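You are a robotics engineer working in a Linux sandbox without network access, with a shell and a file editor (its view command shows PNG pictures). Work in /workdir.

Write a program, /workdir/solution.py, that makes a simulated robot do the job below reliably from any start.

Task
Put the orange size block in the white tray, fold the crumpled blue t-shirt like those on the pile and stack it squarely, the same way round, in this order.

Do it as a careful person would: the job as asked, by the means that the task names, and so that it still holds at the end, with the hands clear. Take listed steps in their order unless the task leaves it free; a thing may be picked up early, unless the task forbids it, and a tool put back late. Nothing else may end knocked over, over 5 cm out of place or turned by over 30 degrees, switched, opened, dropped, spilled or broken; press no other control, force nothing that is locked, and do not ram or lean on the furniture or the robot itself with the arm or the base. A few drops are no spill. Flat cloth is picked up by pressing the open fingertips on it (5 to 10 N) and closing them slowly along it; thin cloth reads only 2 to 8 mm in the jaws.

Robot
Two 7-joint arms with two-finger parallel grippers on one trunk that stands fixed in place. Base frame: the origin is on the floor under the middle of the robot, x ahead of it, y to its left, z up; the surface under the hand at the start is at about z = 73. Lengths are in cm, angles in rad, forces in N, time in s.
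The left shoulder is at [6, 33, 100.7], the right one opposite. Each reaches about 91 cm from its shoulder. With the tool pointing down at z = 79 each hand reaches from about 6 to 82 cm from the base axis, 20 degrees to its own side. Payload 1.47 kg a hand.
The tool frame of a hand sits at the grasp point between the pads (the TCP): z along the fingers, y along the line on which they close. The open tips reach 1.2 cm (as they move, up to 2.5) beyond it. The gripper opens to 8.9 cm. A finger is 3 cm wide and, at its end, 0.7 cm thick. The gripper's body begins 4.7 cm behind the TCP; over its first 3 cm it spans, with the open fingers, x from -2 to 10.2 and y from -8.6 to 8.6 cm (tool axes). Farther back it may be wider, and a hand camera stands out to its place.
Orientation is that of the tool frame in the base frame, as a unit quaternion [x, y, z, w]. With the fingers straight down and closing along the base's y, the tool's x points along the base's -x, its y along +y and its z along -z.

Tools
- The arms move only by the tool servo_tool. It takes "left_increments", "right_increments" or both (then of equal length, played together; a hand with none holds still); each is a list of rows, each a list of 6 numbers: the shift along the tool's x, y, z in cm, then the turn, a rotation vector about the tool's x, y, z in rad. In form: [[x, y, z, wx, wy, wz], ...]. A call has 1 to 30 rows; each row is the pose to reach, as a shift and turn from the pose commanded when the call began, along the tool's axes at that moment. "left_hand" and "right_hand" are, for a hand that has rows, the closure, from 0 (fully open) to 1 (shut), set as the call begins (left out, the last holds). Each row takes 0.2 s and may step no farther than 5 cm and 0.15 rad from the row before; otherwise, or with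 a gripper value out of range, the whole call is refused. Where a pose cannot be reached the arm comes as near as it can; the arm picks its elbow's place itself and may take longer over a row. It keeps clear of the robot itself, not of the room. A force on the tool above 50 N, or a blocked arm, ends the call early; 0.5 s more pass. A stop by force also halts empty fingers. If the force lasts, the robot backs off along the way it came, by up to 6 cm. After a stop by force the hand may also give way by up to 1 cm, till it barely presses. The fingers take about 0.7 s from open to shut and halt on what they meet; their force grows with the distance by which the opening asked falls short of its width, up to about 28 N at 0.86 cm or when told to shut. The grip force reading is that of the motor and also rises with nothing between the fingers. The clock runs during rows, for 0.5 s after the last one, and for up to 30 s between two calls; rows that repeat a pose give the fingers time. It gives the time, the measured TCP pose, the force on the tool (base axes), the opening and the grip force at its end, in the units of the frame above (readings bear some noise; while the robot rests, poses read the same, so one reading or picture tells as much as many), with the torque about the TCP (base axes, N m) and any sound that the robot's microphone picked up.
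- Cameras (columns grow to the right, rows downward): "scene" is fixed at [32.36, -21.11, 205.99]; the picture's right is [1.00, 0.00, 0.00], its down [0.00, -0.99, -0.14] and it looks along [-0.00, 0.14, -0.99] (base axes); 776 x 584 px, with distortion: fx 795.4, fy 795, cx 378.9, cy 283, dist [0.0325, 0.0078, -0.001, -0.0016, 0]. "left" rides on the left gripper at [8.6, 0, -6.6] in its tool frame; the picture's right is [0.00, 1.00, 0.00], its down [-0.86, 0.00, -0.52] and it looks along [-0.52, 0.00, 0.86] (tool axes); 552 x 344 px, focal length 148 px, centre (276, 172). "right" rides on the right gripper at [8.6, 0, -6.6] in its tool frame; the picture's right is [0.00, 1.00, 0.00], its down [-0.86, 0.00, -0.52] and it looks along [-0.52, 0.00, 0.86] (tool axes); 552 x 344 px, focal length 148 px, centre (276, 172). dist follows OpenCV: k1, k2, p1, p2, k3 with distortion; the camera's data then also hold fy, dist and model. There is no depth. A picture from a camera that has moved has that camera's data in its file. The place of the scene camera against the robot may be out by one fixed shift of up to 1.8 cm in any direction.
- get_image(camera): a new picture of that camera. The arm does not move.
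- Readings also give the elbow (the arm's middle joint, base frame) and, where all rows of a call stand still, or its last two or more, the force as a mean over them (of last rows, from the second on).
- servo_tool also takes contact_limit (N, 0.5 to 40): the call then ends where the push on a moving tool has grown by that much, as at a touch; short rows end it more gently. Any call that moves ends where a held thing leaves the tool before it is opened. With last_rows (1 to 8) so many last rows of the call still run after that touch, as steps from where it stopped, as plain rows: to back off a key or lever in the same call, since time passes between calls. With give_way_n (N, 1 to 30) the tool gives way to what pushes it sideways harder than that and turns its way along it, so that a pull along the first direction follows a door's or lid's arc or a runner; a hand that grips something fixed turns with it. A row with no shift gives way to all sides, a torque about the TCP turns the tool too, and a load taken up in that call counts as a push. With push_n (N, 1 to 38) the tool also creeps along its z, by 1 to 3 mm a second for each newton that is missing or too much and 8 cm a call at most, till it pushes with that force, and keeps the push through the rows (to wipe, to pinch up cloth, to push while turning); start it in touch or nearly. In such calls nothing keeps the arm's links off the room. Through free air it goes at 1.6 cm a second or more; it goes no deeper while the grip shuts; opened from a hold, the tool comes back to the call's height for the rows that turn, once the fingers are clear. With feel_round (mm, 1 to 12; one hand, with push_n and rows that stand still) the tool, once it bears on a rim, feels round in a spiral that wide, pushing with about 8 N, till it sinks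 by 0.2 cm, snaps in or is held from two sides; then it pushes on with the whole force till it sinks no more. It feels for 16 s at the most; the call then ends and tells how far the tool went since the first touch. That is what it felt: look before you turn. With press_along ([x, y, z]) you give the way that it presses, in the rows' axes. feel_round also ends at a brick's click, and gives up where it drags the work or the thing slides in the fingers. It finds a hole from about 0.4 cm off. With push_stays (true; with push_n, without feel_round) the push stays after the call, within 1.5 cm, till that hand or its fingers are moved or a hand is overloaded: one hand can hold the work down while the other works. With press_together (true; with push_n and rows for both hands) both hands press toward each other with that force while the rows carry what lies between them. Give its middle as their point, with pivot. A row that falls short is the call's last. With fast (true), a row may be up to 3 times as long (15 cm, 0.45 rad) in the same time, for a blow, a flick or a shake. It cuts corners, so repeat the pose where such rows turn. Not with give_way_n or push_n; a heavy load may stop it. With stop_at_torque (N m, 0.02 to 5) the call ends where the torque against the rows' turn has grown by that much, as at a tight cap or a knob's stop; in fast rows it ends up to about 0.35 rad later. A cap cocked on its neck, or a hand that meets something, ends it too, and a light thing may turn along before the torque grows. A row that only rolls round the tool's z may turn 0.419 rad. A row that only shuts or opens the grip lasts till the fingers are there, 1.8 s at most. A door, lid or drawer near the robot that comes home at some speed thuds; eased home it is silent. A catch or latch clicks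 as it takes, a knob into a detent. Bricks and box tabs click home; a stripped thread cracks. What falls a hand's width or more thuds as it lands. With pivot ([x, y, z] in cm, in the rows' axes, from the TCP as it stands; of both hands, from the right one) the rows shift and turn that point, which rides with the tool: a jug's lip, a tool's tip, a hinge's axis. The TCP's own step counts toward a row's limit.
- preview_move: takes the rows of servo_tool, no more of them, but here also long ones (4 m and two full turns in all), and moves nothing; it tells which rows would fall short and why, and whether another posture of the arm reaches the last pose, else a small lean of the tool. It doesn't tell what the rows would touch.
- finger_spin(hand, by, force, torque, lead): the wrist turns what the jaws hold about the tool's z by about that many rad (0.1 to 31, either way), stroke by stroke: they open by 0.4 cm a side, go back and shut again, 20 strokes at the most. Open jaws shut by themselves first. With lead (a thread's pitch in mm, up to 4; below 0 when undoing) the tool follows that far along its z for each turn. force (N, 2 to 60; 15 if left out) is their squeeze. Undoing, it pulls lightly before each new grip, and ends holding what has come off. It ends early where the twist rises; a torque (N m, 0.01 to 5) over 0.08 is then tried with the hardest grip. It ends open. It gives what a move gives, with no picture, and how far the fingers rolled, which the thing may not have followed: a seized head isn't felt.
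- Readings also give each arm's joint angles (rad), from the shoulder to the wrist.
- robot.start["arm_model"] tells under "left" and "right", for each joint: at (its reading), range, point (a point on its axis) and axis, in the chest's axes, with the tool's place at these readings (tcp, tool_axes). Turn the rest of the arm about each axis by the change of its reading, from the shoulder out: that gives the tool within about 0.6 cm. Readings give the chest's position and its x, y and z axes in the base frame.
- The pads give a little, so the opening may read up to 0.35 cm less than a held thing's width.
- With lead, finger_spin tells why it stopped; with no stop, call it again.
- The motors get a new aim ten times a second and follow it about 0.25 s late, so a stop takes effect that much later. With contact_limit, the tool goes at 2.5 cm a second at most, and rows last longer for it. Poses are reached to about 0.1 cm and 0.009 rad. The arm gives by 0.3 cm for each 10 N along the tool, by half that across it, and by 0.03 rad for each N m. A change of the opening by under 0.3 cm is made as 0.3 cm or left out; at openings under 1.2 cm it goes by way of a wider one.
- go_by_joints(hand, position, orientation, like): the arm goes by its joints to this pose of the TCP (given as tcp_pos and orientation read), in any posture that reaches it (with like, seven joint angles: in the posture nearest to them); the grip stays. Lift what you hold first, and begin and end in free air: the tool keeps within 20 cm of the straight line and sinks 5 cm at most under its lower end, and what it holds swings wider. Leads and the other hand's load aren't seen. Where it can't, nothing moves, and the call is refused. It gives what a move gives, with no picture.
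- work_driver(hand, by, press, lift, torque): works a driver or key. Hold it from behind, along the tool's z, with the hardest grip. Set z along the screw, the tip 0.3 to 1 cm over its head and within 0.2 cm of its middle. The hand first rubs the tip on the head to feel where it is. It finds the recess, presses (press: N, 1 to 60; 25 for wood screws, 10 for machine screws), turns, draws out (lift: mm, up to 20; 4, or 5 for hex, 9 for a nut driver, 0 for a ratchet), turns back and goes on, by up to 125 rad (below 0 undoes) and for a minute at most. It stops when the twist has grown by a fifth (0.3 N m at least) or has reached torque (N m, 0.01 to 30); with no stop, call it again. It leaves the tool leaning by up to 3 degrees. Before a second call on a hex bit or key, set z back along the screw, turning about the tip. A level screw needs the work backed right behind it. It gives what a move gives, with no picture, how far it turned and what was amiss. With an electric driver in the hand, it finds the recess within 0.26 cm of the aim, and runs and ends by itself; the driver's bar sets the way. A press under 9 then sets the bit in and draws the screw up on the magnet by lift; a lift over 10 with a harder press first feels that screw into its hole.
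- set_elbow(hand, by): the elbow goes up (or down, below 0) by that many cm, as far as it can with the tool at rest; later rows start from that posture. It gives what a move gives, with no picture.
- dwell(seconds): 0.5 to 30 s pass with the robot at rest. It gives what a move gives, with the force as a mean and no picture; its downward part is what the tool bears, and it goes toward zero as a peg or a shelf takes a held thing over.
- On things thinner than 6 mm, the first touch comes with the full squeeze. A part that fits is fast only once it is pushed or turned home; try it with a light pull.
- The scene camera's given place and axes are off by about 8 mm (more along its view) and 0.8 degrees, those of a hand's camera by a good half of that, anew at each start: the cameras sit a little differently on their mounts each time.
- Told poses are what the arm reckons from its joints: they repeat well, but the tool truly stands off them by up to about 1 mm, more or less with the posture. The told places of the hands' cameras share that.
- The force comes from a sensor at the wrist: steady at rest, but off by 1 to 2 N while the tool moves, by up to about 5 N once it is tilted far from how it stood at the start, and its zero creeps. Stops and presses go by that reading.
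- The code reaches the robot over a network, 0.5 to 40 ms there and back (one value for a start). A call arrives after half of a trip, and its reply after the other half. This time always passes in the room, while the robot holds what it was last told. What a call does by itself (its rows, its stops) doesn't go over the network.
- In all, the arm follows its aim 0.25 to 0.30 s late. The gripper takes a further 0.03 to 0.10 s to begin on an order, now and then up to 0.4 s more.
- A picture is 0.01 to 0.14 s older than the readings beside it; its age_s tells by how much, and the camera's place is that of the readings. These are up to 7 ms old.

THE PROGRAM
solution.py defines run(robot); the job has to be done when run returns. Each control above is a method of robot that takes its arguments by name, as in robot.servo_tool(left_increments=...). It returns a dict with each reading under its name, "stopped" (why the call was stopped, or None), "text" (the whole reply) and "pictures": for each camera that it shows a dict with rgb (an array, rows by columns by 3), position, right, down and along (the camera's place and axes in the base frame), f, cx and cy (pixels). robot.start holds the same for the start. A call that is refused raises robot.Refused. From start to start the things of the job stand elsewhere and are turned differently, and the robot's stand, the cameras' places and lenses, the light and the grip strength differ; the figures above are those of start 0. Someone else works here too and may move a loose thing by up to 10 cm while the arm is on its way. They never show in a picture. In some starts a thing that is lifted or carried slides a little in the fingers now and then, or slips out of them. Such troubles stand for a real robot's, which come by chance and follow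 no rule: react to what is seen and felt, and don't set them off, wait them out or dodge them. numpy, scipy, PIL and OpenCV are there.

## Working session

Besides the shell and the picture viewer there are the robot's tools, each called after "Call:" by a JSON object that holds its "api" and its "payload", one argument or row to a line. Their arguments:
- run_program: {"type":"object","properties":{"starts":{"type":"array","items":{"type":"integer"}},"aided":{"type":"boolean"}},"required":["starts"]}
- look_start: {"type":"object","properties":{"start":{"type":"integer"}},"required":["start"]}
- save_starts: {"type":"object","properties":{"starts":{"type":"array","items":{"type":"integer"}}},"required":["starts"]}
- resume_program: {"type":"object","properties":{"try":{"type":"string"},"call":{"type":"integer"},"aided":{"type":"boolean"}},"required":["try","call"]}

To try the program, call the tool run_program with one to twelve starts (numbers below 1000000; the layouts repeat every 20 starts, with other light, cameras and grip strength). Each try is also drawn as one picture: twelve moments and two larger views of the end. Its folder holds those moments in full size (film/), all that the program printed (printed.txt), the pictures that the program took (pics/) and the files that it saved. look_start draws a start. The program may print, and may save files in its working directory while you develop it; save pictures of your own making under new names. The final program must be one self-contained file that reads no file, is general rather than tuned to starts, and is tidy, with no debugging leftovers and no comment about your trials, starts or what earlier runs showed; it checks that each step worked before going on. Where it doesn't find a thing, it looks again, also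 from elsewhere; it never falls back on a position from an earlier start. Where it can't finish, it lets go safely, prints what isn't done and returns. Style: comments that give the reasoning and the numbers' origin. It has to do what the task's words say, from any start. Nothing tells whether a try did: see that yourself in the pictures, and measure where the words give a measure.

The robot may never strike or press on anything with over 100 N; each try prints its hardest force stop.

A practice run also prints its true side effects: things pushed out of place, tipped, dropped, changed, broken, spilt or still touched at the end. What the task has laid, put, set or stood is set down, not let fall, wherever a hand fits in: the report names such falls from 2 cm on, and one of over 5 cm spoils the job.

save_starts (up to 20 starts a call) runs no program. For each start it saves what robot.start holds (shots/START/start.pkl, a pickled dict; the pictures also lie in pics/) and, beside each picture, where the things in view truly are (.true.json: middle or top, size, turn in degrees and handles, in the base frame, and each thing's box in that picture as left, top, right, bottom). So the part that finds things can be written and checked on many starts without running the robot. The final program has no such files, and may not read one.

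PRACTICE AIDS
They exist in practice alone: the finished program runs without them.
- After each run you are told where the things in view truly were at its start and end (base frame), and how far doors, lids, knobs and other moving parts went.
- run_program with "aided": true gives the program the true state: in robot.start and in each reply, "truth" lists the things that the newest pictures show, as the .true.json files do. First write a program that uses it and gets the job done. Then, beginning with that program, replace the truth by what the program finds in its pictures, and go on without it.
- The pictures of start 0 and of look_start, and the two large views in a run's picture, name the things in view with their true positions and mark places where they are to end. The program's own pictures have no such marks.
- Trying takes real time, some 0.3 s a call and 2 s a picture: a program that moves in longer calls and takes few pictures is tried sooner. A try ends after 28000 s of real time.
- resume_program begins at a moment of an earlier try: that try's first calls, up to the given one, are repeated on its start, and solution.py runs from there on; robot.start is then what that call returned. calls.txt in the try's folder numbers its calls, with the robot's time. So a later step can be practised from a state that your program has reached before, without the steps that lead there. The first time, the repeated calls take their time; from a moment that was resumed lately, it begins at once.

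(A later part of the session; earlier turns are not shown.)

View /workdir/dev/b.png

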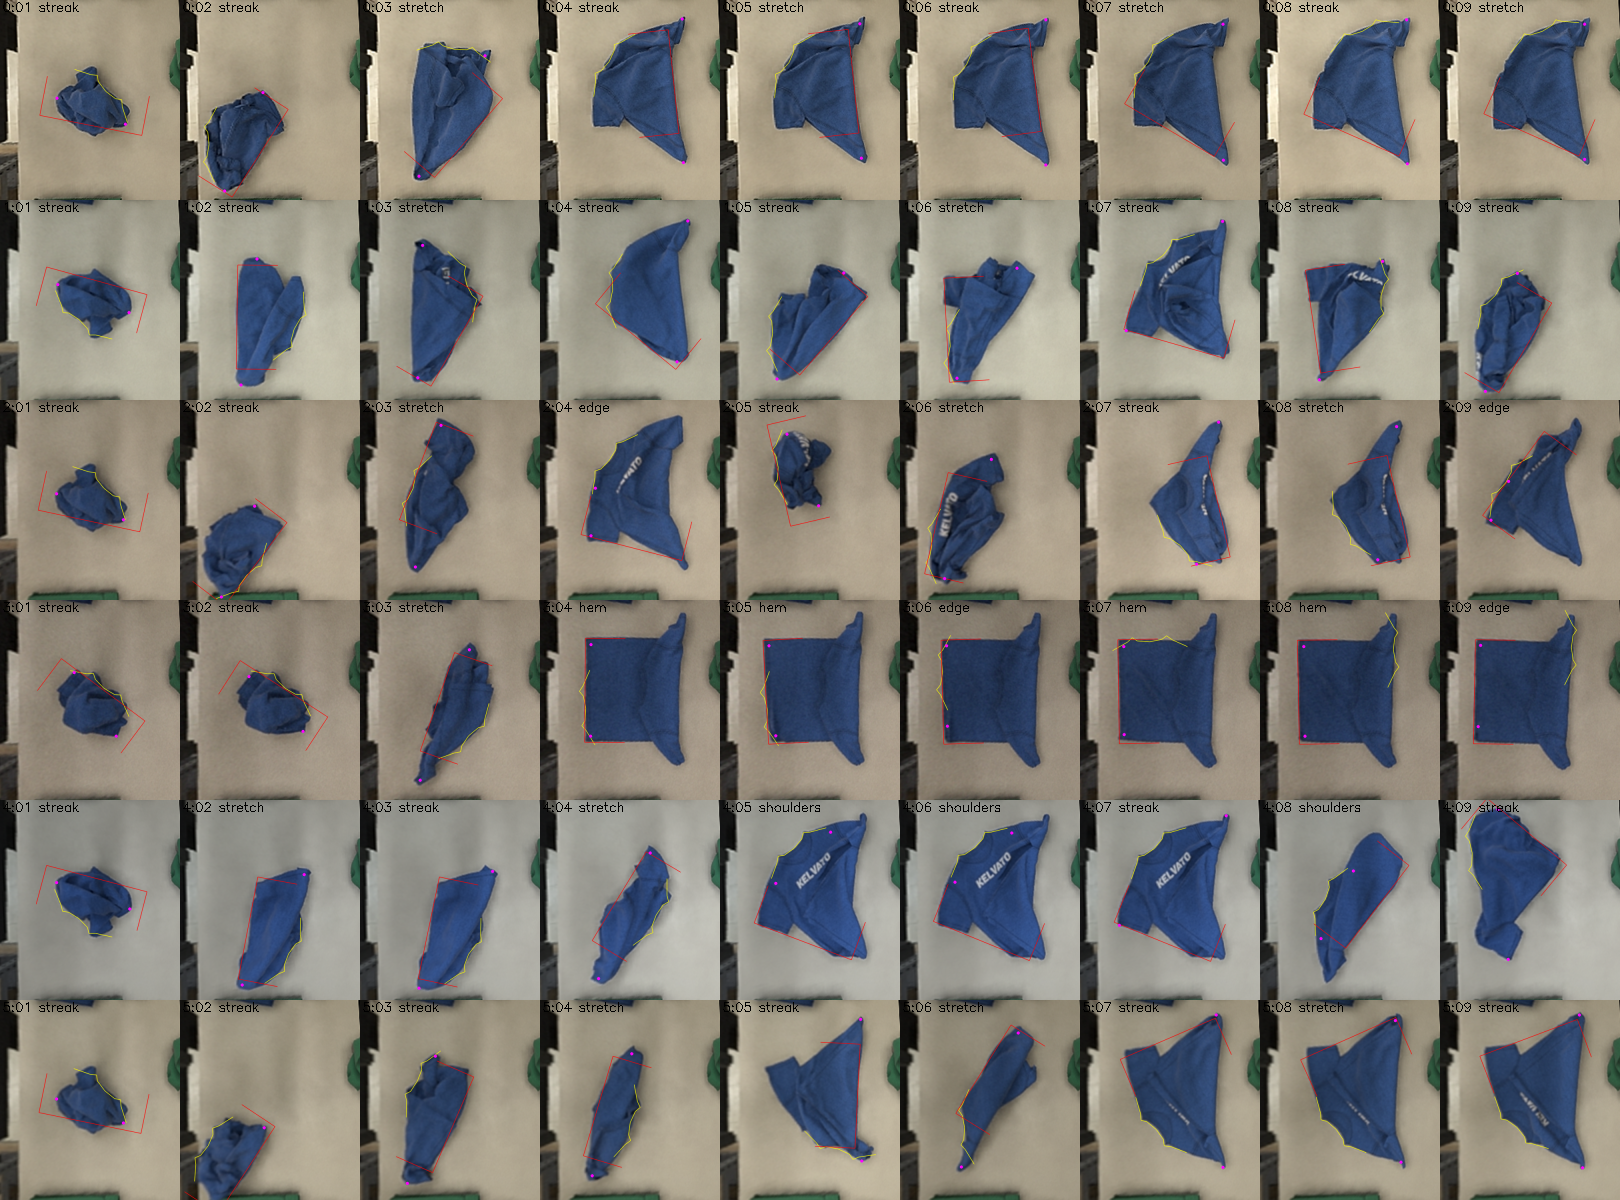

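View /workdir/dev/a.png

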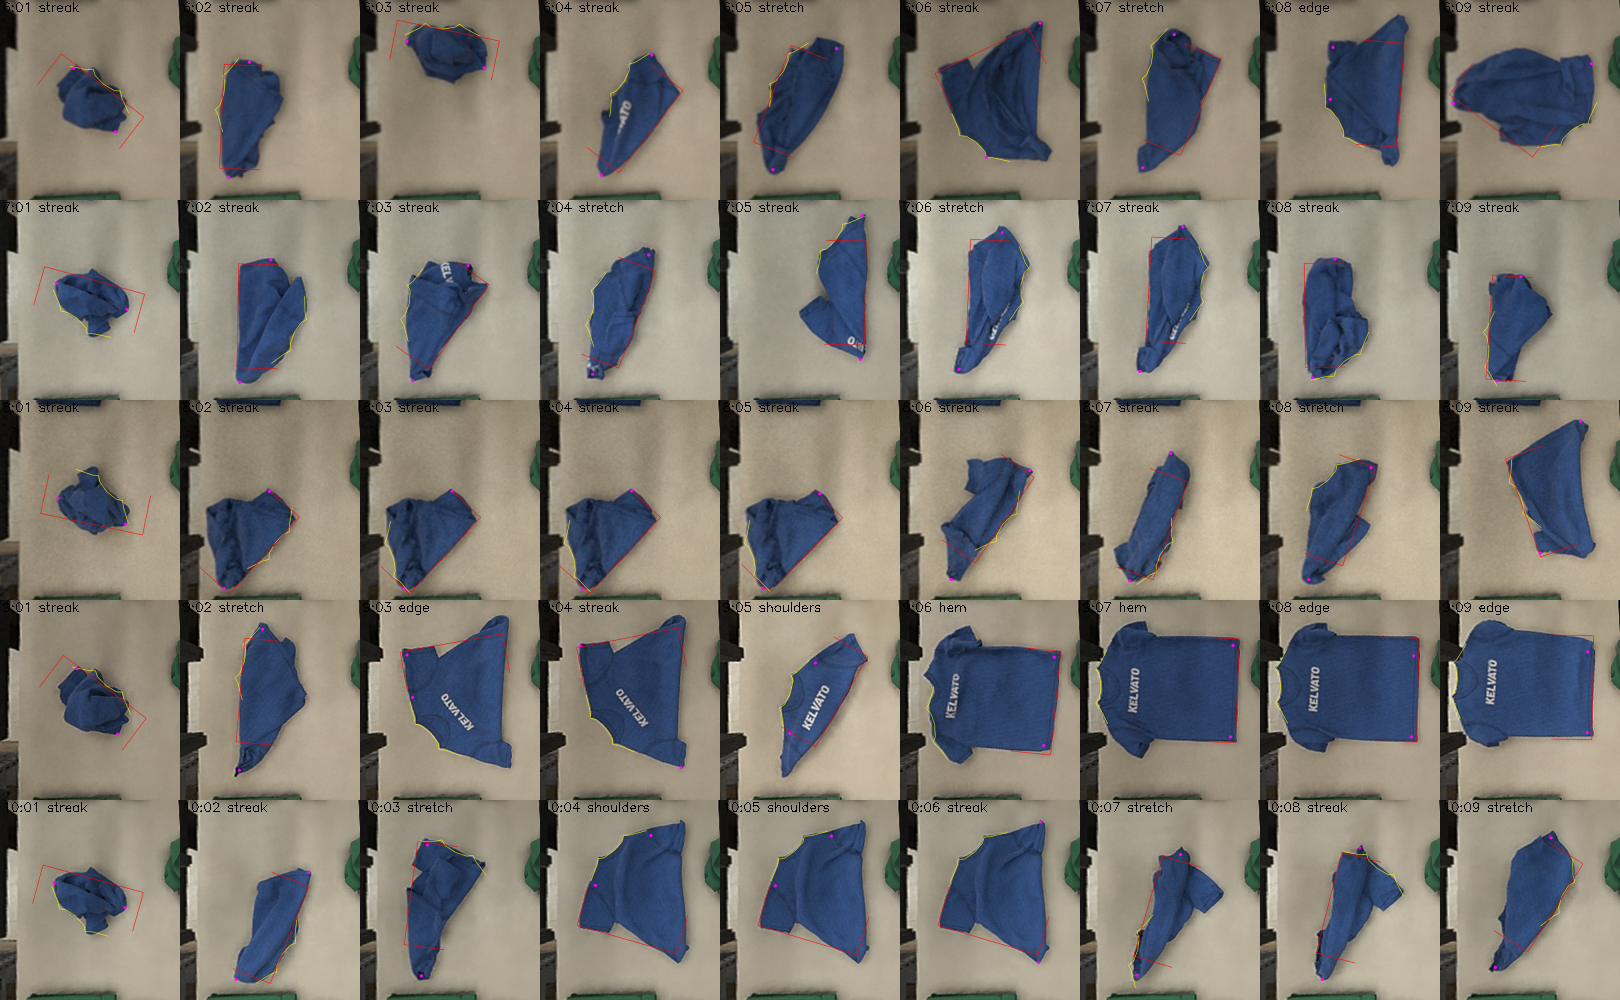

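```bash
cd /workdir; ls; ls dev; wc -l dev/main.py dev/tail.py; cat dev/main.py
```

```text
__pycache__
dev
pics
runs
shots
solution.py
start0
a.png
b.png
build.sh
e1.py
e2.py
e3.py
e4.py
e5.py
kin.py
lib0.py
lib1.py
lib2.py
lib3.py
m0.png
m12.png
m16.png
m4.png
m8.png
main.py
mock.py
mont.py
rows.py
show.sh
t1.py
t2.py
t3.py
t4.py
tail.py
  736 dev/main.py
   49 dev/tail.py
  785 total
"""Put the size block in the tray, then fold the crumpled t-shirt and stack it on the pile.

The shirt is shaken out by hanging it from points of its outline and laying it down again, until
it lies flat, face down, with its collar towards the robot. Its sides are folded in, the hem is
folded up to the shoulders, and the packet is lifted by that fold and laid on the pile, which
turns it face up with the collar away from the robot. Lengths are in cm, angles in degrees.
"""
import cv2
import numpy as np
from scipy.ndimage import gaussian_filter1d, map_coordinates
from scipy.optimize import least_squares
from scipy.spatial.transform import Rotation

TABLE = 73.0
SHOULDER = {'left': np.array([6., 33., 100.7]), 'right': np.array([6., -33., 100.7])}
MIRROR = {'left': 1, 'right': -1}  # the right arm's joints count the other way round
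TIP = 2.5            # nearly shut fingertips stand this far beyond the TCP
OPENING = 8.9
MIDDLE = -30.        # y of the middle of the bare table, between the two piles
NEAR, FAR = 25., 71.  # x of the table's near edge and of the end of its bare part

# The shirt's pattern, measured flat: (way from the neck points towards the hem, way sideways).
LENGTH, HALF_WIDTH = 43.5, 16.25
NECKLINE = [(1.3, 7), (0, 5.4), (1.1, 3.8), (1.6, 0), (1.1, -3.8), (0, -5.4), (1.3, -7)]
SHOULDERS = [(3.7, 11.7), *NECKLINE, (3.7, -11.7)]
HEM = [(31, -HALF_WIDTH), (LENGTH, -HALF_WIDTH), (LENGTH, HALF_WIDTH), (31, HALF_WIDTH)]
CORNER = [(-10, 0), (0, 0), (0, 10)]
# A shirt of the pile, in the same coordinates.
FOLDED_LENGTH, FOLDED_HALF_WIDTH, FOLDED_HEIGHT = 22.9, 9.45, 2.1
FOLDED = [(FOLDED_LENGTH, -FOLDED_HALF_WIDTH), (FOLDED_LENGTH, FOLDED_HALF_WIDTH),
          (2.5, FOLDED_HALF_WIDTH), *NECKLINE, (2.5, -FOLDED_HALF_WIDTH), (FOLDED_LENGTH - 1, -FOLDED_HALF_WIDTH)]
BLOCK_SIZE, BLOCK_HEIGHT = (7., 3.5), 2.8
TRAY_SIZE, TRAY_HEIGHT = (20., 10.), 2.2


class Setback(Exception):
    """A step did not work; the caller looks again and goes on from what it sees."""


def unit(angle):
    return np.array([np.cos(np.radians(angle)), np.sin(np.radians(angle))])


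def heading(vector):
    return np.degrees(np.arctan2(vector[1], vector[0]))


def wrap(angle, period=360.):
    return (angle + period / 2) % period - period / 2


def norm(vector):
    return np.linalg.norm(vector, axis=-1)


# ---------------------------------------------------------------------------------------- arms
# A hand's stance is [x, y, z of the fingertips, facing, lean x, lean y]. Facing is the heading of
# the camera's side, so the fingers close across it; lean (rad) is where the fingers point.

def bearing(hand, point):
    return heading(np.asarray(point[:2]) - SHOULDER[hand][:2])


def tool_axes(facing, lean):
    turn = Rotation.from_rotvec([lean[1], -lean[0], 0]) * Rotation.from_euler('z', facing, degrees=True)
    return turn.as_matrix() @ np.diag([1., -1., -1.])


def stance(hand, tip, facing, level=False, least=0.):
    """The stance that leans no more than reach demands; level keeps both fingertips equally high."""
    way = bearing(hand, tip)
    if level:
        way = facing if np.cos(np.radians(facing - way)) > 0 else facing + 180
    for angle in np.radians(np.arange(0, 82, 2)):
        # A lean with the camera's side down moves the wrist away from the other hand.
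        lean = angle * unit(way) - np.radians(least) * unit(facing)
        along = tool_axes(facing, lean)[:, 2]
        # The wrist joint lies 24.7 behind the TCP and 7.6 off its axis; 62 leaves the elbow bent.
        gap = SHOULDER[hand] - (np.asarray(tip) - (TIP + 24.7) * along)
        if np.hypot(gap @ along, norm(np.cross(gap, along)) - 7.6) < 62:
            break
    # A leaning finger meets the table with its edge, which lies lower than its middle.
    return np.array([*tip[:2], tip[2] + 1.2 * np.sin(norm(lean)), facing, *lean])


class Hands:
    REST = {'left': (38., 28., 101.), 'right': (52., MIDDLE - 1, 110.5)}

    def __init__(self, robot):
        self.robot, self.now = robot, robot.start

    def pose(self, hand):
        return np.array(self.now[hand + '_tcp_pos']), Rotation.from_quat(self.now[hand + '_orientation']).as_matrix()

    def stance(self, hand):
        tcp, axes = self.pose(hand)
        along = axes[:, 2]
        lean = unit(heading(along)) * np.arccos(min(1, -along[2]))
        facing = -heading(tool_axes(0, lean).T @ axes[:, 0])
        # The last joint tells which way round the wrist is wound.
        wound = bearing(hand, tcp) + MIRROR[hand] * np.degrees(self.now[hand + '_joint angles'][6])
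        return np.array([*(tcp + TIP * along), wound + wrap(facing - wound), *lean])

    def gap(self, hand):
        return self.now[hand + '_finger_gap']

    def raised(self, hand, by):
        return self.stance(hand) + [0, 0, by, 0, 0, 0]

    def move(self, paths, step=4.5, gap=None, **options):
        """Take the hands together through their lists of stances; gap sets the jaws at the outset."""
        rows = {hand: [self.stance(hand)] for hand in paths}
        for goals in zip(*paths.values()):
            ways = [goal - rows[hand][-1] for hand, goal in zip(paths, goals)]
            turns = [np.hypot(np.radians(way[3]), norm(way[4:])) for way in ways]
            count = int(np.ceil(max(*(norm(way[:3]) / step for way in ways), max(turns) / .135, 1e-6)))
            for hand, goal in zip(paths, goals):
                rows[hand] += list(np.linspace(rows[hand][-1], goal, count + 1)[1:])
        for first in range(1, len(rows[hand]), 30):
            order = dict(options)
            for hand in paths:
                tcp, axes = self.pose(hand)
                order[hand + '_increments'] = increments = []
                for row in rows[hand][first:first + 30]:
                    goal = tool_axes(row[3], row[4:])
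                    shift = axes.T @ (row[:3] - TIP * goal[:, 2] - tcp)
                    increments.append([*shift.tolist(), *Rotation.from_matrix(axes.T @ goal).as_rotvec().tolist()])
                if gap is not None:
                    order[hand + '_hand'] = 1 - gap / OPENING
            self.now = self.robot.servo_tool(**order)
            if 'contact_limit' in options:
                continue
            if self.now['stopped']:
                raise Setback(self.now['stopped'])
            for hand in paths:
                if norm(self.stance(hand)[:3] - rows[hand][first:first + 30][-1][:3]) > 2.5:
                    raise Setback(f'the {hand} arm fell short')

    def jaws(self, hands, gap, rows=1, **options):
        for hand in hands:
            options.update({hand + '_increments': [[0.] * 6] * rows, hand + '_hand': 1 - gap / OPENING})
        self.now = self.robot.servo_tool(**options)

    def resting(self, hand):
        return stance(hand, self.REST[hand], bearing(hand, self.REST[hand]))

    def unwind(self, hand):
        """Go to rest by the joints, elbow up and wrist in the middle of its range."""
        rest = self.resting(hand)
        axes = tool_axes(rest[3], rest[4:])
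        self.now = self.robot.go_by_joints(
            hand=hand, position=(rest[:3] - TIP * axes[:, 2]).tolist(),
            orientation=Rotation.from_matrix(axes).as_quat().tolist(),
            like=[-MIRROR[hand] * float(np.radians(rest[3])), .1, 0, 1.4, 0, 1.3, 0])

    def withdraw(self):
        """Both hands to rest, straight up at first; the right camera then overlooks the table."""
        paths = {}
        for hand in SHOULDER:
            here, rest = self.stance(hand), self.resting(hand)
            if norm(here[:3] - rest[:3]) > 2 or abs(here[3] - rest[3]) > 5:
                paths[hand] = [self.raised(hand, np.clip(TABLE + 12 - here[2], 0, 9)), rest]
        if paths:
            self.move(paths)

    def let_go(self):
        """Lower whatever is still held to the table, open, and come to rest in a known posture."""
        holding = [hand for hand in SHOULDER if .05 < self.gap(hand) < 1.5]
        try:
            if holding:
                self.move({hand: [stance(hand, [*self.stance(hand)[:2], TABLE + 8], self.stance(hand)[3])]
                           for hand in holding})
        except Setback:
            pass
        self.jaws(SHOULDER, 4.)
        try:
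            self.withdraw()
        except Setback:
            pass
        for hand in SHOULDER:
            self.unwind(hand)

    def look(self, hand):
        return self.robot.get_image(camera=hand)['pictures'][hand]

    def pinch(self, spots, gap=3.5, surface=TABLE, thickness=1.5, least=0.):
        """Pinch up cloth at spots, {hand: (xy, facing)}: press with 7 N and shut while pressing."""
        over = {hand: stance(hand, [*xy, surface + thickness], facing, True, least)
                for hand, (xy, facing) in spots.items()}
        self.move({hand: [goal + [0, 0, 9, 0, 0, 0], goal] for hand, goal in over.items()}, gap=gap)
        self.jaws(spots, gap, rows=2, push_n=7)
        self.jaws(spots, 0, rows=2, push_n=7)
        self.check_hold(spots)

    def check_hold(self, hands):
        # Empty jaws read 0, a single layer reads 0.1 or more.
        for hand in hands:
            if self.gap(hand) < .05:
                raise Setback(f'the {hand} hand holds no cloth')

    def carry(self, paths, step=4.):
        self.move(paths, step, gap=0)
        self.check_hold(paths)


# -------------------------------------------------------------------------------------- seeing

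class TopView:
    """A hand camera's picture, redrawn as a map of the level z, in colours relative to the table's."""
    CELL = .25
    X, Y = np.meshgrid(np.arange(10, 95, CELL), np.arange(-75, 35, CELL))

    def __init__(self, picture, z):
        ray = np.stack([self.X, self.Y, np.full_like(self.X, z)], -1) - picture['position']
        depth = np.maximum(ray @ np.array(picture['along']), .1)
        column = picture['cx'] + picture['f'] * (ray @ np.array(picture['right'])) / depth - .5
        row = picture['cy'] + picture['f'] * (ray @ np.array(picture['down'])) / depth - .5
        self.rgb = cv2.remap(picture['rgb'], column.astype(np.float32), row.astype(np.float32), cv2.INTER_CUBIC)
        colour = cv2.GaussianBlur(self.rgb.astype(np.float32), (0, 0), .7) + 5
        # Most of what is bright and pale in front of the robot is the table.
        pale = (colour.min(-1) > 70) & (colour.max(-1) < 1.5 * colour.min(-1))
        pale &= (self.X > NEAR) & (self.X < 85) & (self.Y < 20)
        if pale.sum() < 200:
            raise Setback('the table is not in view')
        self.red, self.green, self.blue = np.moveaxis(colour / np.median(colour[pale], 0), -1, 0)
        # Log of blue over red: 0 on the table, 0.1 on the tray, 0.95 on the shirts, -1.5 on the block.
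        self.tint = np.log(self.blue / self.red)
        self.cloth = (self.tint > .33) & (self.blue > 1.18 * self.green) & (self.blue > .2)

    @classmethod
    def place(cls, cells):
        return np.asarray(cells) * cls.CELL + [cls.X[0, 0], cls.Y[0, 0]]

    @classmethod
    def cell(cls, points):
        return (np.asarray(points) - [cls.X[0, 0], cls.Y[0, 0]]) / cls.CELL

    @classmethod
    def within(cls, frame, along, across):
        """Mask of the cells that lie in the given ranges of a frame's coordinates."""
        u, v = np.moveaxis(frame.local(np.stack([cls.X, cls.Y], -1)), -1, 0)
        return (u > along[0]) & (u < along[1]) & (v > across[0]) & (v < across[1])

    def shows_print(self, frame):
        """The white print lies on the chest, 9 to 16 from the neck, and covers some 25 square cm."""
        chest = self.within(frame, (8, 17), (-6.5, 6.5))
        return np.sum(self.red[chest] > 1.8 * np.percentile(self.red[chest], 40)) * self.CELL ** 2 > 6


class Frame:
    """Where a pattern lies on the table, and how far (rms) the outline strays from it."""

    def __init__(self, origin, angle, misfit=0.):
        self.origin, self.angle, self.misfit = np.asarray(origin, float), wrap(angle), misfit
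        self.axes = np.array([unit(angle), unit(angle + 90)])

    def world(self, points):
        return self.origin + np.asarray(points) @ self.axes

    def local(self, points):
        return (np.asarray(points) - self.origin) @ self.axes.T


def resample(points, step):
    points = np.asarray(points, float)
    way = np.r_[0, np.cumsum(norm(np.diff(points, axis=0)))]
    return np.stack([np.interp(np.arange(0, way[-1], step), way, axis) for axis in points.T], -1)


class Patch:
    """The largest patch of a mask, with its outline in anticlockwise steps of 0.5 cm."""
    STEP = .5

    def __init__(self, mask, name, least_area):
        mask = cv2.morphologyEx(mask.astype(np.uint8), cv2.MORPH_OPEN, np.ones((2, 2), np.uint8), anchor=(0, 0))
        contours = cv2.findContours(mask, cv2.RETR_EXTERNAL, cv2.CHAIN_APPROX_NONE)[0]
        contour = max(contours, key=cv2.contourArea, default=np.zeros((1, 1, 2), np.int32))
        self.area = cv2.contourArea(contour) * TopView.CELL ** 2
        if self.area < least_area:
            raise Setback(f'the {name} is not in view')
        if cv2.contourArea(contour, oriented=True) < 0:
            contour = contour[::-1]
        filled = cv2.drawContours(np.zeros_like(mask), [contour], -1, 1, -1)
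        self.points = TopView.place(np.argwhere(filled)[:, ::-1])
        self.middle = self.points.mean(0)
        line = gaussian_filter1d(TopView.place(contour[:, 0]), 1, axis=0, mode='wrap')
        self.outline = resample(np.vstack([line, line[:1]]), self.STEP)
        depth = [cv2.distanceTransform(m, cv2.DIST_L2, cv2.DIST_MASK_PRECISE) for m in (filled, 1 - filled)]
        self.depths = cv2.GaussianBlur(depth[0] - depth[1], (0, 0), .8) * TopView.CELL

    def depth(self, points):
        """How far points lie inside the outline."""
        return map_coordinates(self.depths, TopView.cell(points).T[::-1], order=1, mode='nearest')

    def refine(self, pattern, frame):
        model = resample(pattern, self.STEP)
        best = least_squares(lambda p: self.depth(Frame(p[:2], p[2]).world(model)), [*frame.origin, frame.angle],
                             loss='soft_l1', f_scale=.4, x_scale=[1, 1, 5], max_nfev=25)
        return Frame(best.x[:2], best.x[2], np.sqrt(np.mean(best.fun ** 2)))

    def matches(self, pattern, count=4):
        """The frames in which a stretch of the outline follows the pattern, the best first."""
        model = resample(pattern, self.STEP) @ [1, 1j]
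        line = self.outline @ [1, 1j]
        starts = np.arange(len(line))
        stretches = line[(starts[:, None] + np.arange(len(model))) % len(line)]
        middles = stretches.mean(1)
        turns = np.exp(1j * np.angle((stretches - middles[:, None]) @ np.conj(model - model.mean())))
< truncated lines 348-510 >
... return view, patch, frame

    def survey(self, z=TABLE + .4):
        self.hands.withdraw()
        view = TopView(self.hands.look('right'), z)
        # Seen from the side, the pile's top seems to lie farther off; its foot stands where it is.
        pile = view.within(self.pile, (-8, FOLDED_LENGTH + 8), (-25, FOLDED_HALF_WIDTH + 2.5))
        return view, Patch(view.cloth & ~pile, 'crumpled shirt', 60)

    # ---- spreading the shirt

    def streak(self, shirt, tip):
        """Hang the shirt from one tip and draw it out across the table: the far end is then a corner."""
        spot = shirt.inside(tip)
        own = bearing('right', spot)
        facing = own + wrap(heading(tip - shirt.inside(tip, 8)) - own, 180)
        if spot[0] > FAR - 10:
            facing = own + wrap(facing - own + 180, 360)
        self.hands.pinch({'right': (spot, facing)}, gap=4)
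        # No two points of the shirt lie more than 49 apart.
        start, end = np.array([54., -11.]), np.array([38., -55.])
        path = [self.hands.raised('right', 12), stance('right', [*(spot + start) / 2, TABLE + 45], 20),
                stance('right', [*start, TABLE + 51], 20), stance('right', [*start, TABLE + 48], 20),
                stance('right', [*(start + end) / 2, TABLE + 25], 20), stance('right', [*end, TABLE + 2.5], 20)]
        self.hands.carry({'right': path}, 4.5)
        self.hands.jaws(['right'], 4)

    @staticmethod
    def share(points):
        """Give two points to the hands so that both reach theirs and the arms do not cross."""
        for left, right in sorted([points, points[::-1]], key=lambda pair: -pair[0][1]):
            arm = np.linspace(SHOULDER['right'][:2], right, 30)
            other = np.linspace(SHOULDER['left'][:2], left, 30)
            if norm(left - SHOULDER['left'][:2]) < 82 and norm(arm[:, None] - other).min() > 13:
                return left, right
        return None

    def hold(self, left, right, drop, end_turn=-90.):
        """Pinch two points and hang the shirt from them. Returns a function that gives both stances for
        the middle of the hands, their height and the heading from the left hand to the right one."""
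        span, turn = norm(right - left), -90 + wrap(heading(right - left) + 90)
        # The jaws close across the line between the hands. The left camera faces the right hand, which lets
        # that arm lean far; the right one faces it too unless that would wind up the wrist or is too tight.
        back = 180 if span > 26 and max(turn, end_turn) < -50 or turn < -130 else 0
        own = bearing('left', left)
        skew = np.clip(own - turn, -35, 35) if norm(left - SHOULDER['left'][:2]) > 72 else 0
        self.hands.pinch({'left': (left, turn + skew), 'right': (right, turn + back)})

        def both(middle, height, turn, skew=0.):
            half = unit(turn) * span / 2
            return (stance('left', [*(middle - half), TABLE + height], turn + skew),
                    stance('right', [*(middle + half), TABLE + height], turn + back))

        start, goal = (left + right) / 2, np.array([44., MIDDLE + 3])
        self.follow([both(start, 10, turn, skew)] +
                    [both(start + f * (goal - start), 10 + f * (drop - 5), turn + f * (end_turn - turn), (1 - f) * skew)
                     for f in (.33, .67, 1)])
        return both

    def follow(self, pairs, step=4.):
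        self.hands.carry({'left': [pair[0] for pair in pairs], 'right': [pair[1] for pair in pairs]}, step)

    def lay(self, left, right, drop, start, end):
        """Hang the shirt from two points and lay it along x. The hands sink as fast as they go on, so
        the cloth settles where it touches, neither dragged nor doubled."""
        both = self.hold(left, right, drop)
        way = np.sign(end - start)
        heights = [drop + 4, drop + 1, *np.linspace(drop - 1, 2.5, 5), 1.2]
        places = [start, start, *np.linspace(start + 2.5 * way, end - 2 * way, 5), end]
        self.follow([both(np.array([x, MIDDLE]), height, -90) for x, height in zip(places, heights)])
        self.hands.jaws(SHOULDER, 4)

    def lay_from_hem(self, left, right):
        self.lay(left, right, LENGTH - 2, NEAR - 2, NEAR + LENGTH - 2.5)

    def swap_hands(self, left, right):
        """Which hand holds which hem corner decides which face ends on top. Put the hem down along x,
        where either hand reaches either corner, and take it the other way round."""
        both = self.hold(left, right, LENGTH - 2, end_turn=-180)
        edge = min(self.pile.world([FOLDED_LENGTH, FOLDED_HALF_WIDTH])[1],
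                   self.pile.world([0, FOLDED_HALF_WIDTH])[1]) - 7
        way = [(-27, 42), (-30, 30), (-30, 17), (edge - 5, 5), (edge, 1.2)]
        self.follow([both(np.array([43.5, y]), height, -180) for y, height in way])
        far, near = (self.hands.stance(hand)[:2] for hand in SHOULDER)
        self.hands.jaws(SHOULDER, 4)
        view, shirt = self.survey()
        note('swap', near, far, view=view, marks=[near, far])
        near, far = (shirt.inside(shirt.farthest(unit(way), spot), 3.7) for spot, way in ((near, 135), (far, 45)))
        self.lay_from_hem(near, far)

    @staticmethod
    def hem_spots(shirt, hem):
        return [shirt.inside(shirt.farthest(hem.axes.T @ (1, side), hem.world([LENGTH, side * HALF_WIDTH])), 3.7)
                for side in (1, -1)]

    @staticmethod
    def edge_spots(shirt):
        """A square corner is a corner of the hem: that, and the far end of its longer straight edge."""
        best, spots = 17, None
        for corner in shirt.matches(CORNER):
            for leg, inward in (((-1, 0), (0, 1)), ((0, 1), (-1, 0))):
                ways = np.arange(1., 2 * HALF_WIDTH - 1)
                astray = abs(shirt.depth(corner.world(np.outer(ways, leg)))) > .6 + .03 * ways
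                length = ways[np.argmax(astray)] if astray.any() else ways[-1]
                if corner.misfit < .45 and length > best:
                    best = length
                    end = corner.world((length - 4) * np.array(leg))
                    spots = [shirt.inside(corner.origin, 3.7), shirt.inside(end, 3.3)]
        return spots

    @staticmethod
    def flat_frame(shirt, neck, hem):
        """The shirt's frame if the neck and the hem both show and lie where they belong to each other."""
        if neck.misfit < .35 and hem.misfit < .6 and norm(neck.origin - hem.origin) < 2.5:
            return Frame(neck.origin, heading(hem.world([LENGTH, 0]) - neck.origin))
        return None

    def spread(self):
        """Handle the shirt until it lies flat, face down, collar near. Returns its frame."""
        history = []
        for _ in range(9):
            view, shirt = self.survey()
            neck, hem = shirt.matches(SHOULDERS)[0], shirt.matches(HEM)[0]
            flat = self.flat_frame(shirt, neck, hem)
            ends = [shirt.outline[np.argmax(norm(shirt.outline - shirt.middle))]]
            ends.append(shirt.outline[np.argmax(norm(shirt.outline - ends[0]))])
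            options = {
                'hem': hem.misfit < .6 and self.share(self.hem_spots(shirt, hem)),
                'shoulders': neck.misfit < .3 and self.share([neck.world([5.7, side * 11.7]) for side in (1, -1)]),
                'stretch': history[-1:] == ['streak'] and norm(ends[0] - ends[1]) > 42
                and self.share([shirt.inside(end) for end in ends]),
                'edge': history[-1:] != ['streak'] and self.edge_spots(shirt) and self.share(self.edge_spots(shirt)),
                'streak': True}
            if not flat:
                options = {'shoulders': options['shoulders'], **options}
            # A way that has just been tried twice in vain is left out.
            choice = next(name for name, spots in options.items()
                          if spots and (name == 'streak' or history[-2:] != [name, name]))
            note('spread', choice, 'flat' if flat else '', f'neck {neck.misfit:.2f} hem {hem.misfit:.2f} apart {norm(neck.origin - hem.origin):.1f} ends {norm(ends[0] - ends[1]):.1f} area {shirt.area:.0f} print {view.shows_print(neck)}', view=view, lines=[neck.world(SHOULDERS), hem.world(HEM)], marks=ends if choice == 'streak' else options[choice])
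            if flat and not view.shows_print(flat) and abs(flat.angle) < 12 \
                    and norm(flat.origin - (NEAR, MIDDLE)) < 6:
                return flat
            history.append(choice)
            try:
                if choice == 'hem':
                    wrong = flat and view.shows_print(flat) == (abs(flat.angle) < 90)
                    (self.swap_hands if wrong else self.lay_from_hem)(*options[choice])
                elif choice == 'shoulders':
                    self.lay(*options[choice], LENGTH - 5.5, FAR - 1, NEAR + 5.5)
                elif choice == 'stretch':
                    self.lay(*options[choice], 32, 31, 63)
                elif choice == 'edge':
                    self.lay(*options[choice], LENGTH, NEAR - 2, FAR - 6)
                else:
                    # After a streak its free end, on the left, is the better one to go on with.
                    tip = max(ends, key=lambda end: end[1]) if history[-2:] == ['streak'] * 2 else ends[0]
                    if history[-2:] == ['stretch', 'streak']:
                        tip = shirt.outline[np.argmax(abs(Frame(ends[0], heading(ends[1] - ends[0])).local(shirt.outline)[:, 1]))]
                    if history[-4:] == ['streak'] * 4 and self.random.random() < .5:
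                        tip = shirt.farthest(unit(self.random.uniform(0, 360)))
                    self.streak(shirt, tip)
            except (Setback, self.refused) as setback:
                note('SETBACK', setback)
                self.hands.let_go()
        raise Setback('the shirt would not lie flat')

    # ---- folding

    def track(self, frame):
        """Look again and follow the shirt by its neck and hem, which the side folds leave in place."""
        view, shirt = self.survey()
        neck = shirt.refine([(2, 8.2), *NECKLINE, (2, -8.2)], frame)
        if neck.misfit > .5 or norm(neck.origin - frame.origin) > 5:
            raise Setback('the collar is out of place')
        return view, shirt, Frame(neck.origin, frame.angle)

    def fold_over(self, spot, facing, shift):
        """Pinch an edge with the right hand and turn it over in a low arc."""
        self.hands.pinch({'right': (spot, facing)})
        size = norm(shift) / 2
        self.hands.carry({'right': [
            stance('right', [*(spot + shift * (1 - np.cos(t)) / 2), TABLE + .2 + .75 * size * np.sin(t) + .35 * t], facing)
            for t in np.linspace(0, np.pi, 7)[1:]]}, 3)
        self.hands.jaws(['right'], 3.5)

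    def fold_sides(self, frame):
        for side in (1, -1):
            view, shirt, frame = self.track(frame)
            inward = -side * frame.axes[1]
            corner = shirt.farthest(frame.axes.T @ (1, side), frame.world([LENGTH, side * HALF_WIDTH]), 6)
            spot = shirt.inside(corner, 3.7)
            note('hem corner', side, frame.origin, frame.local(corner), view=view, marks=[spot])
            # The jaws close along the corner's diagonal, with the camera turned away from the far things.
            self.fold_over(spot, frame.angle + side * 135, inward * 10.2)
            view, shirt, frame = self.track(frame)
            reach = min(shirt.edge(frame, 9, side), 18) - 1.6
            spot = frame.world([9, side * reach])
            note('sleeve', side, frame.origin, reach, view=view, marks=[spot])
            self.fold_over(spot, frame.angle, inward * (2 * (reach - FOLDED_HALF_WIDTH) - 1.2))
        return frame

    def fold_hem(self, frame):
        view, shirt, frame = self.track(frame)
        edges = np.array([[shirt.edge(frame, along, side) for along in (5, 10, 15, 20, 25, 30, 35, 40)] for side in (1, -1)])
        note('strip', frame.origin, edges.round(1).tolist(), view=view)
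        corners = [shirt.farthest(frame.axes.T @ (1, side), frame.world([LENGTH, side * FOLDED_HALF_WIDTH]), 6) for side in (1, -1)]
        spots = [corner - frame.axes.T @ (1.9, side * 2) for corner, side in zip(corners, (1, -1))]
        facings = (frame.angle - 45, frame.angle - 90)
        self.hands.pinch(dict(zip(SHOULDER, zip(spots, facings))))
        shift = frame.world([6.3, (edges[0, :2] - edges[1, :2]).mean() / 2]) - np.mean(spots, 0)
        paths = {}
        for hand, spot in zip(SHOULDER, spots):
            here = self.hands.stance(hand)
            paths[hand] = [np.array([*(spot + f * shift), TABLE + height, *here[3:]])
                           for f, height in ((.1, 5), (.3, 11), (.5, 14.5), (.7, 11.5), (.9, 6), (1, 3.3))]
        self.hands.carry(paths, 3)
        self.hands.jaws(SHOULDER, 3.5)
        return frame

    def stack(self, frame):
        self.hands.withdraw()
        self.pile = self.locate_pile()[2]
        view, packet = self.survey(TABLE + 1.5)
        local = frame.local(packet.points)
        length = np.percentile(local[abs(local[:, 1]) < 6, 0], 99.7)
        edges = [packet.edge(frame, length - 2.5, side) for side in (1, -1)]
        spots = [frame.world([length - 2, side * (edge - 2.2)]) for side, edge in zip((1, -1), edges)]
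        note('packet', length, edges, view=view, marks=spots)
        self.hands.pinch({'left': (spots[0], frame.angle + 90), 'right': (spots[1], frame.angle - 90)}, 4, thickness=2.5, least=8)
        span = norm(spots[0] - spots[1])

        def both(middle, z, angle):
            return [stance(hand, [*(middle + unit(angle + turn) * span / 2), z], angle + turn, least=8)
                    for hand, turn in (('left', 90), ('right', -90))]

        start, angle, top = np.mean(spots, 0), wrap(self.pile.angle + 180), self.pile_top
        self.follow([both(start - frame.axes[0] * back, TABLE + height, frame.angle)
                     for back, height in ((3, 6), (9, 17), (10, 26))] +
                    [both(self.pile.world([-3, 0]), top + 26, angle)])
        self.follow([both(self.pile.world([along, 0]), top + height, angle)
                     for along, height in ((-3, 23), (0, 20), (6, 16), (13, 10), (18.5, 4.5), (FOLDED_LENGTH - 2, 2.2))], 2)
        self.hands.jaws(SHOULDER, 3.5)
        self.hands.withdraw()
        self.pile_top += FOLDED_HEIGHT
        self.locate_pile()

    def do(self):
        if not self.put_block_in_tray():
            return 'the block is not in the tray and the shirt is not folded'
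        self.hands.unwind('right')
        self.hands.withdraw()
        self.pile = self.locate_pile()[2]
        self.stack(self.fold_hem(self.fold_sides(self.spread())))
        self.hands.withdraw()
        return None


def run(robot):
    job = Job(robot)
    try:
        left_over = job.do()
    except (Setback, robot.Refused) as setback:
        left_over = f'the shirt is not stacked: {setback}'
        job.hands.let_go()
    if left_over:
        print('Not done:', left_over)
```

```bash
cd /workdir; cat dev/tail.py; cat dev/build.sh; cat dev/rows.py; cat dev/mock.py
```

```text
# ---- dev hooks
import time as _time
_T0 = _time.time(); _N = [0]; _S = {}
def _fmt(a):
    if isinstance(a, (float, np.floating)): return f'{a:.2f}'
    if isinstance(a, np.ndarray): return str(np.round(a, 1).tolist())
    if isinstance(a, (list, tuple)): return '[' + ', '.join(_fmt(x) for x in a) + ']'
    return str(a)
def _log(*a):
    with open('log.txt', 'a') as f: f.write(' '.join(_fmt(x) for x in a) + '\n')
def note(*a, view=None, lines=(), marks=()):
    tag = ''
    if view is not None:
        tag = f'v{_N[0]:02d}'; _N[0] += 1
        im = np.ascontiguousarray(view.rgb[..., ::-1])
        cv2.imwrite(f'raw_{tag}.png', im[::-1])
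        im = cv2.resize(im, None, fx=2, fy=2, interpolation=cv2.INTER_CUBIC)
        for l, c in zip(lines, [(0, 255, 255), (0, 0, 255), (0, 255, 0)]):
            cv2.polylines(im, [np.round(TopView.cell(l) * 2 + .5).astype(np.int32)], False, c, 1, cv2.LINE_AA)
        for m in marks or ():
            cv2.circle(im, tuple(np.round(TopView.cell(m) * 2 + .5).astype(int).tolist()), 4, (255, 0, 255), -1)
        cv2.imwrite(f'{tag}.png', im[::-1])
        t = [t for t in _S.get('truth') or [] if t['name'] == 'blue t-shirt']
        if t: _log('    truth', {k: t[0][k] for k in ('own_corners', 'neck', 'lies_open', 'top_z')})
    _log('##', tag, f"t={_S.get('t', 0):.0f} call={_S.get('n', 0)} real={_time.time() - _T0:.0f}", *a)
class _Spy:
    def __init__(s, robot): s.r = robot; s.start = robot.start; s.Refused = robot.Refused
    def __getattr__(s, name):
        def f(**kw):
            try: r = getattr(s.r, name)(**kw)
            except s.Refused as e:
                _log('  REFUSED', name, e); raise
            _S['n'] = _S.get('n', 0) + 1
            if 'time_s' in r: _S['t'] = r['time_s']
            if name == 'get_image': _S['truth'] = r.get('truth')
            else:
                hs = [h for h in ('left', 'right') if h + '_increments' in kw or kw.get('hand') == h]
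                n = max([len(kw.get(h + '_increments', [])) for h in hs] + [0])
                _log(f"  {_S['n']} {r['time_s']:.1f} {name[:5]} n={n}", *[k for k in kw if k in ('push_n', 'contact_limit')], *[f"{h[0].upper()} {r[h + '_tcp_pos']} F={r[h + '_force']} g={r[h + '_finger_gap']} j={np.round(r[h + '_joint angles'], 1).tolist()}" for h in hs], 'STOP ' + str(r['stopped']) if r['stopped'] else '')
            return r
        return f
_run = run
def run(robot):
    import traceback
    try: _entry(_Spy(robot))
    except Exception: _log(traceback.format_exc())
    _log('END', f"t={_S.get('t', 0):.0f} real={_time.time() - _T0:.0f}")
_entry = _run
#!/bin/bash
cd /workdir/dev; cat main.py tail.py $1 > ../solution.py; python3 -m py_compile ../solution.py; date
import sys,glob,cv2,numpy as np,re
# rows.py run scale first last starts... : one row of views for each start
run,sc,a,b=sys.argv[1],float(sys.argv[2]),int(sys.argv[3]),int(sys.argv[4]); rows=[]
for s in sys.argv[5:]:
    d=f'/workdir/runs/{run}_start{s}'; L={m[0]:m[1] for m in re.findall(r'## (v\d+) t=\S+ call=\S+ real=\S+ (.*)',open(d+'/log.txt').read())}
    fs=sorted(glob.glob(d+'/v*.png')); fs=fs[a:b] if b else fs[a:]; r=[]
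    for f in fs:
        im=cv2.imread(f); t=f[-7:-4]; w=L.get(t,'').split()
        im=im[40:480,70:500] if w and w[0] in('pile','result') else im[290:790,70:520]
        im=cv2.resize(im,(int(450*sc),int(500*sc)),interpolation=cv2.INTER_AREA)
        cv2.putText(im,f'{s}:{t[1:]} '+' '.join(w[1:2] if w and w[0]=='spread' else w[:1]),(2,11),0,.42,(0,0,0),1); r.append(im)
    rows.append(np.hstack(r))
W=max(r.shape[1] for r in rows)
cv2.imwrite('/workdir/dev/a.png',np.vstack([np.pad(r,((0,0),(0,W-r.shape[1]),(0,0))) for r in rows]))
import pickle,sys,os,copy
os.makedirs('/tmp/mock',exist_ok=True); os.chdir('/tmp/mock'); os.system('rm -f /tmp/mock/*')
exec(open('/workdir/dev/main.py').read()); exec(open('/workdir/dev/tail.py').read())
sys.path.insert(0,'/workdir/dev'); from kin import Arm as KArm
def old(f,flip=False,base='/workdir/runs/009_start1/o1.png'):
    im=cv2.imread('/workdir/runs/'+f)[...,::-1].copy()
    if flip:
        a=im[140:340,30:228].copy(); im[140:340,30:228]=a[::-1,::-1]
    return dict(rgb=im,position=[55,-27.5,10073.],right=[1,0,0],down=[0,-1,0],along=[0,0,-1],f=40000,cx=160.5,cy=230.5)
class Mock:
    class Refused(Exception): pass
    def __init__(s,seq):
        s.start=pickle.load(open('/workdir/shots/1/start.pkl','rb')); s.now=dict(s.start); s.seq=seq; s.k=0
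        s.arm={h:KArm(s.start,h) for h in SHOULDER}; s.block=True; s.t=0
    def put(s,h,p,R,q0=None):
        q0=np.array(s.now[h+'_joint angles']) if q0 is None else q0
        q,e,e2=s.arm[h].ik(p,R,q0,None,25)
        if e>.7 or e2>.03: print('IK short',s.t,h,p.round(1),round(e,1),round(e2,2),q.round(2))
        cam=p+R@[10.2,0,-4.7]
        if cam[2]<74: print('camera low',s.t,h,cam)
        s.now[h+'_tcp_pos']=p.tolist(); s.now[h+'_orientation']=Rotation.from_matrix(R).as_quat().tolist(); s.now[h+'_joint angles']=q.tolist()
    def servo_tool(s,**kw):
        s.now=dict(s.now); n=0; rel=False
        for h in SHOULDER:
            if h+'_increments' in kw:
                rows=np.array(kw[h+'_increments']); n=len(rows); assert 1<=n<=30
                prev=np.zeros(6)
                p=np.array(s.now[h+'_tcp_pos']); R=Rotation.from_quat(s.now[h+'_orientation']).as_matrix()
                for r in rows:
                    assert norm(r[:3]-prev[:3])<=5,(norm(r[:3]-prev[:3]),h)
                    assert (Rotation.from_rotvec(prev[3:]).inv()*Rotation.from_rotvec(r[3:])).magnitude()<=.15
                    prev=r; s.put(h,p+R@r[:3],R@Rotation.from_rotvec(r[3:]).as_matrix())
                if h+'_hand' in kw:
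                    g=(1-kw[h+'_hand'])*8.9; assert 0<=kw[h+'_hand']<=1
                    if g>1 and s.now[h+'_finger_gap']==.3: rel=True
                    s.now[h+'_finger_gap']=max(g,3.4 if s.block else .3)
        s.k+=rel; s.t+=n*.2+.5; s.now['time_s']=round(s.t,1); s.now['stopped']=None
        return s.now
    def go_by_joints(s,hand,position,orientation,like):
        s.now=dict(s.now); s.put(hand,np.array(position),Rotation.from_quat(orientation).as_matrix(),np.array(like)); s.block=False; return s.now
    def get_image(s,camera):
        if camera=='left' or s.now['right_tcp_pos'][1]>-10: p=s.start['pictures']['left']
        else: p=s.seq[min(s.k,len(s.seq)-1)]
        return dict(pictures={camera:p})
if __name__=='__main__':
    seq=[old('003_start1/o0.png'),old('004_start1/o2.png'),old('003_start0/o3.png'),old('003_start12/o3.png'),old('003_start3/o3.png'),old('003_start1/o3.png'),old('008_start1/o1.png'),old('009_start1/o1.png'),old('009_start1/o1.png'),old('009_start1/o2.png',1),old('009_start1/o2.png',1),old('012_start1/o1.png',1),old('012_start1/o1.png',1),old('012_start1/o2.png',1),old('014_start1/o1.png',1)]
    n=[0]
    def bit(self,p): n[0]+=1; return n[0]>1
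    Job.block_in_tray=bit
    run(Mock(seq)); os.system("grep -v '^  [0-9]' log.txt")
```

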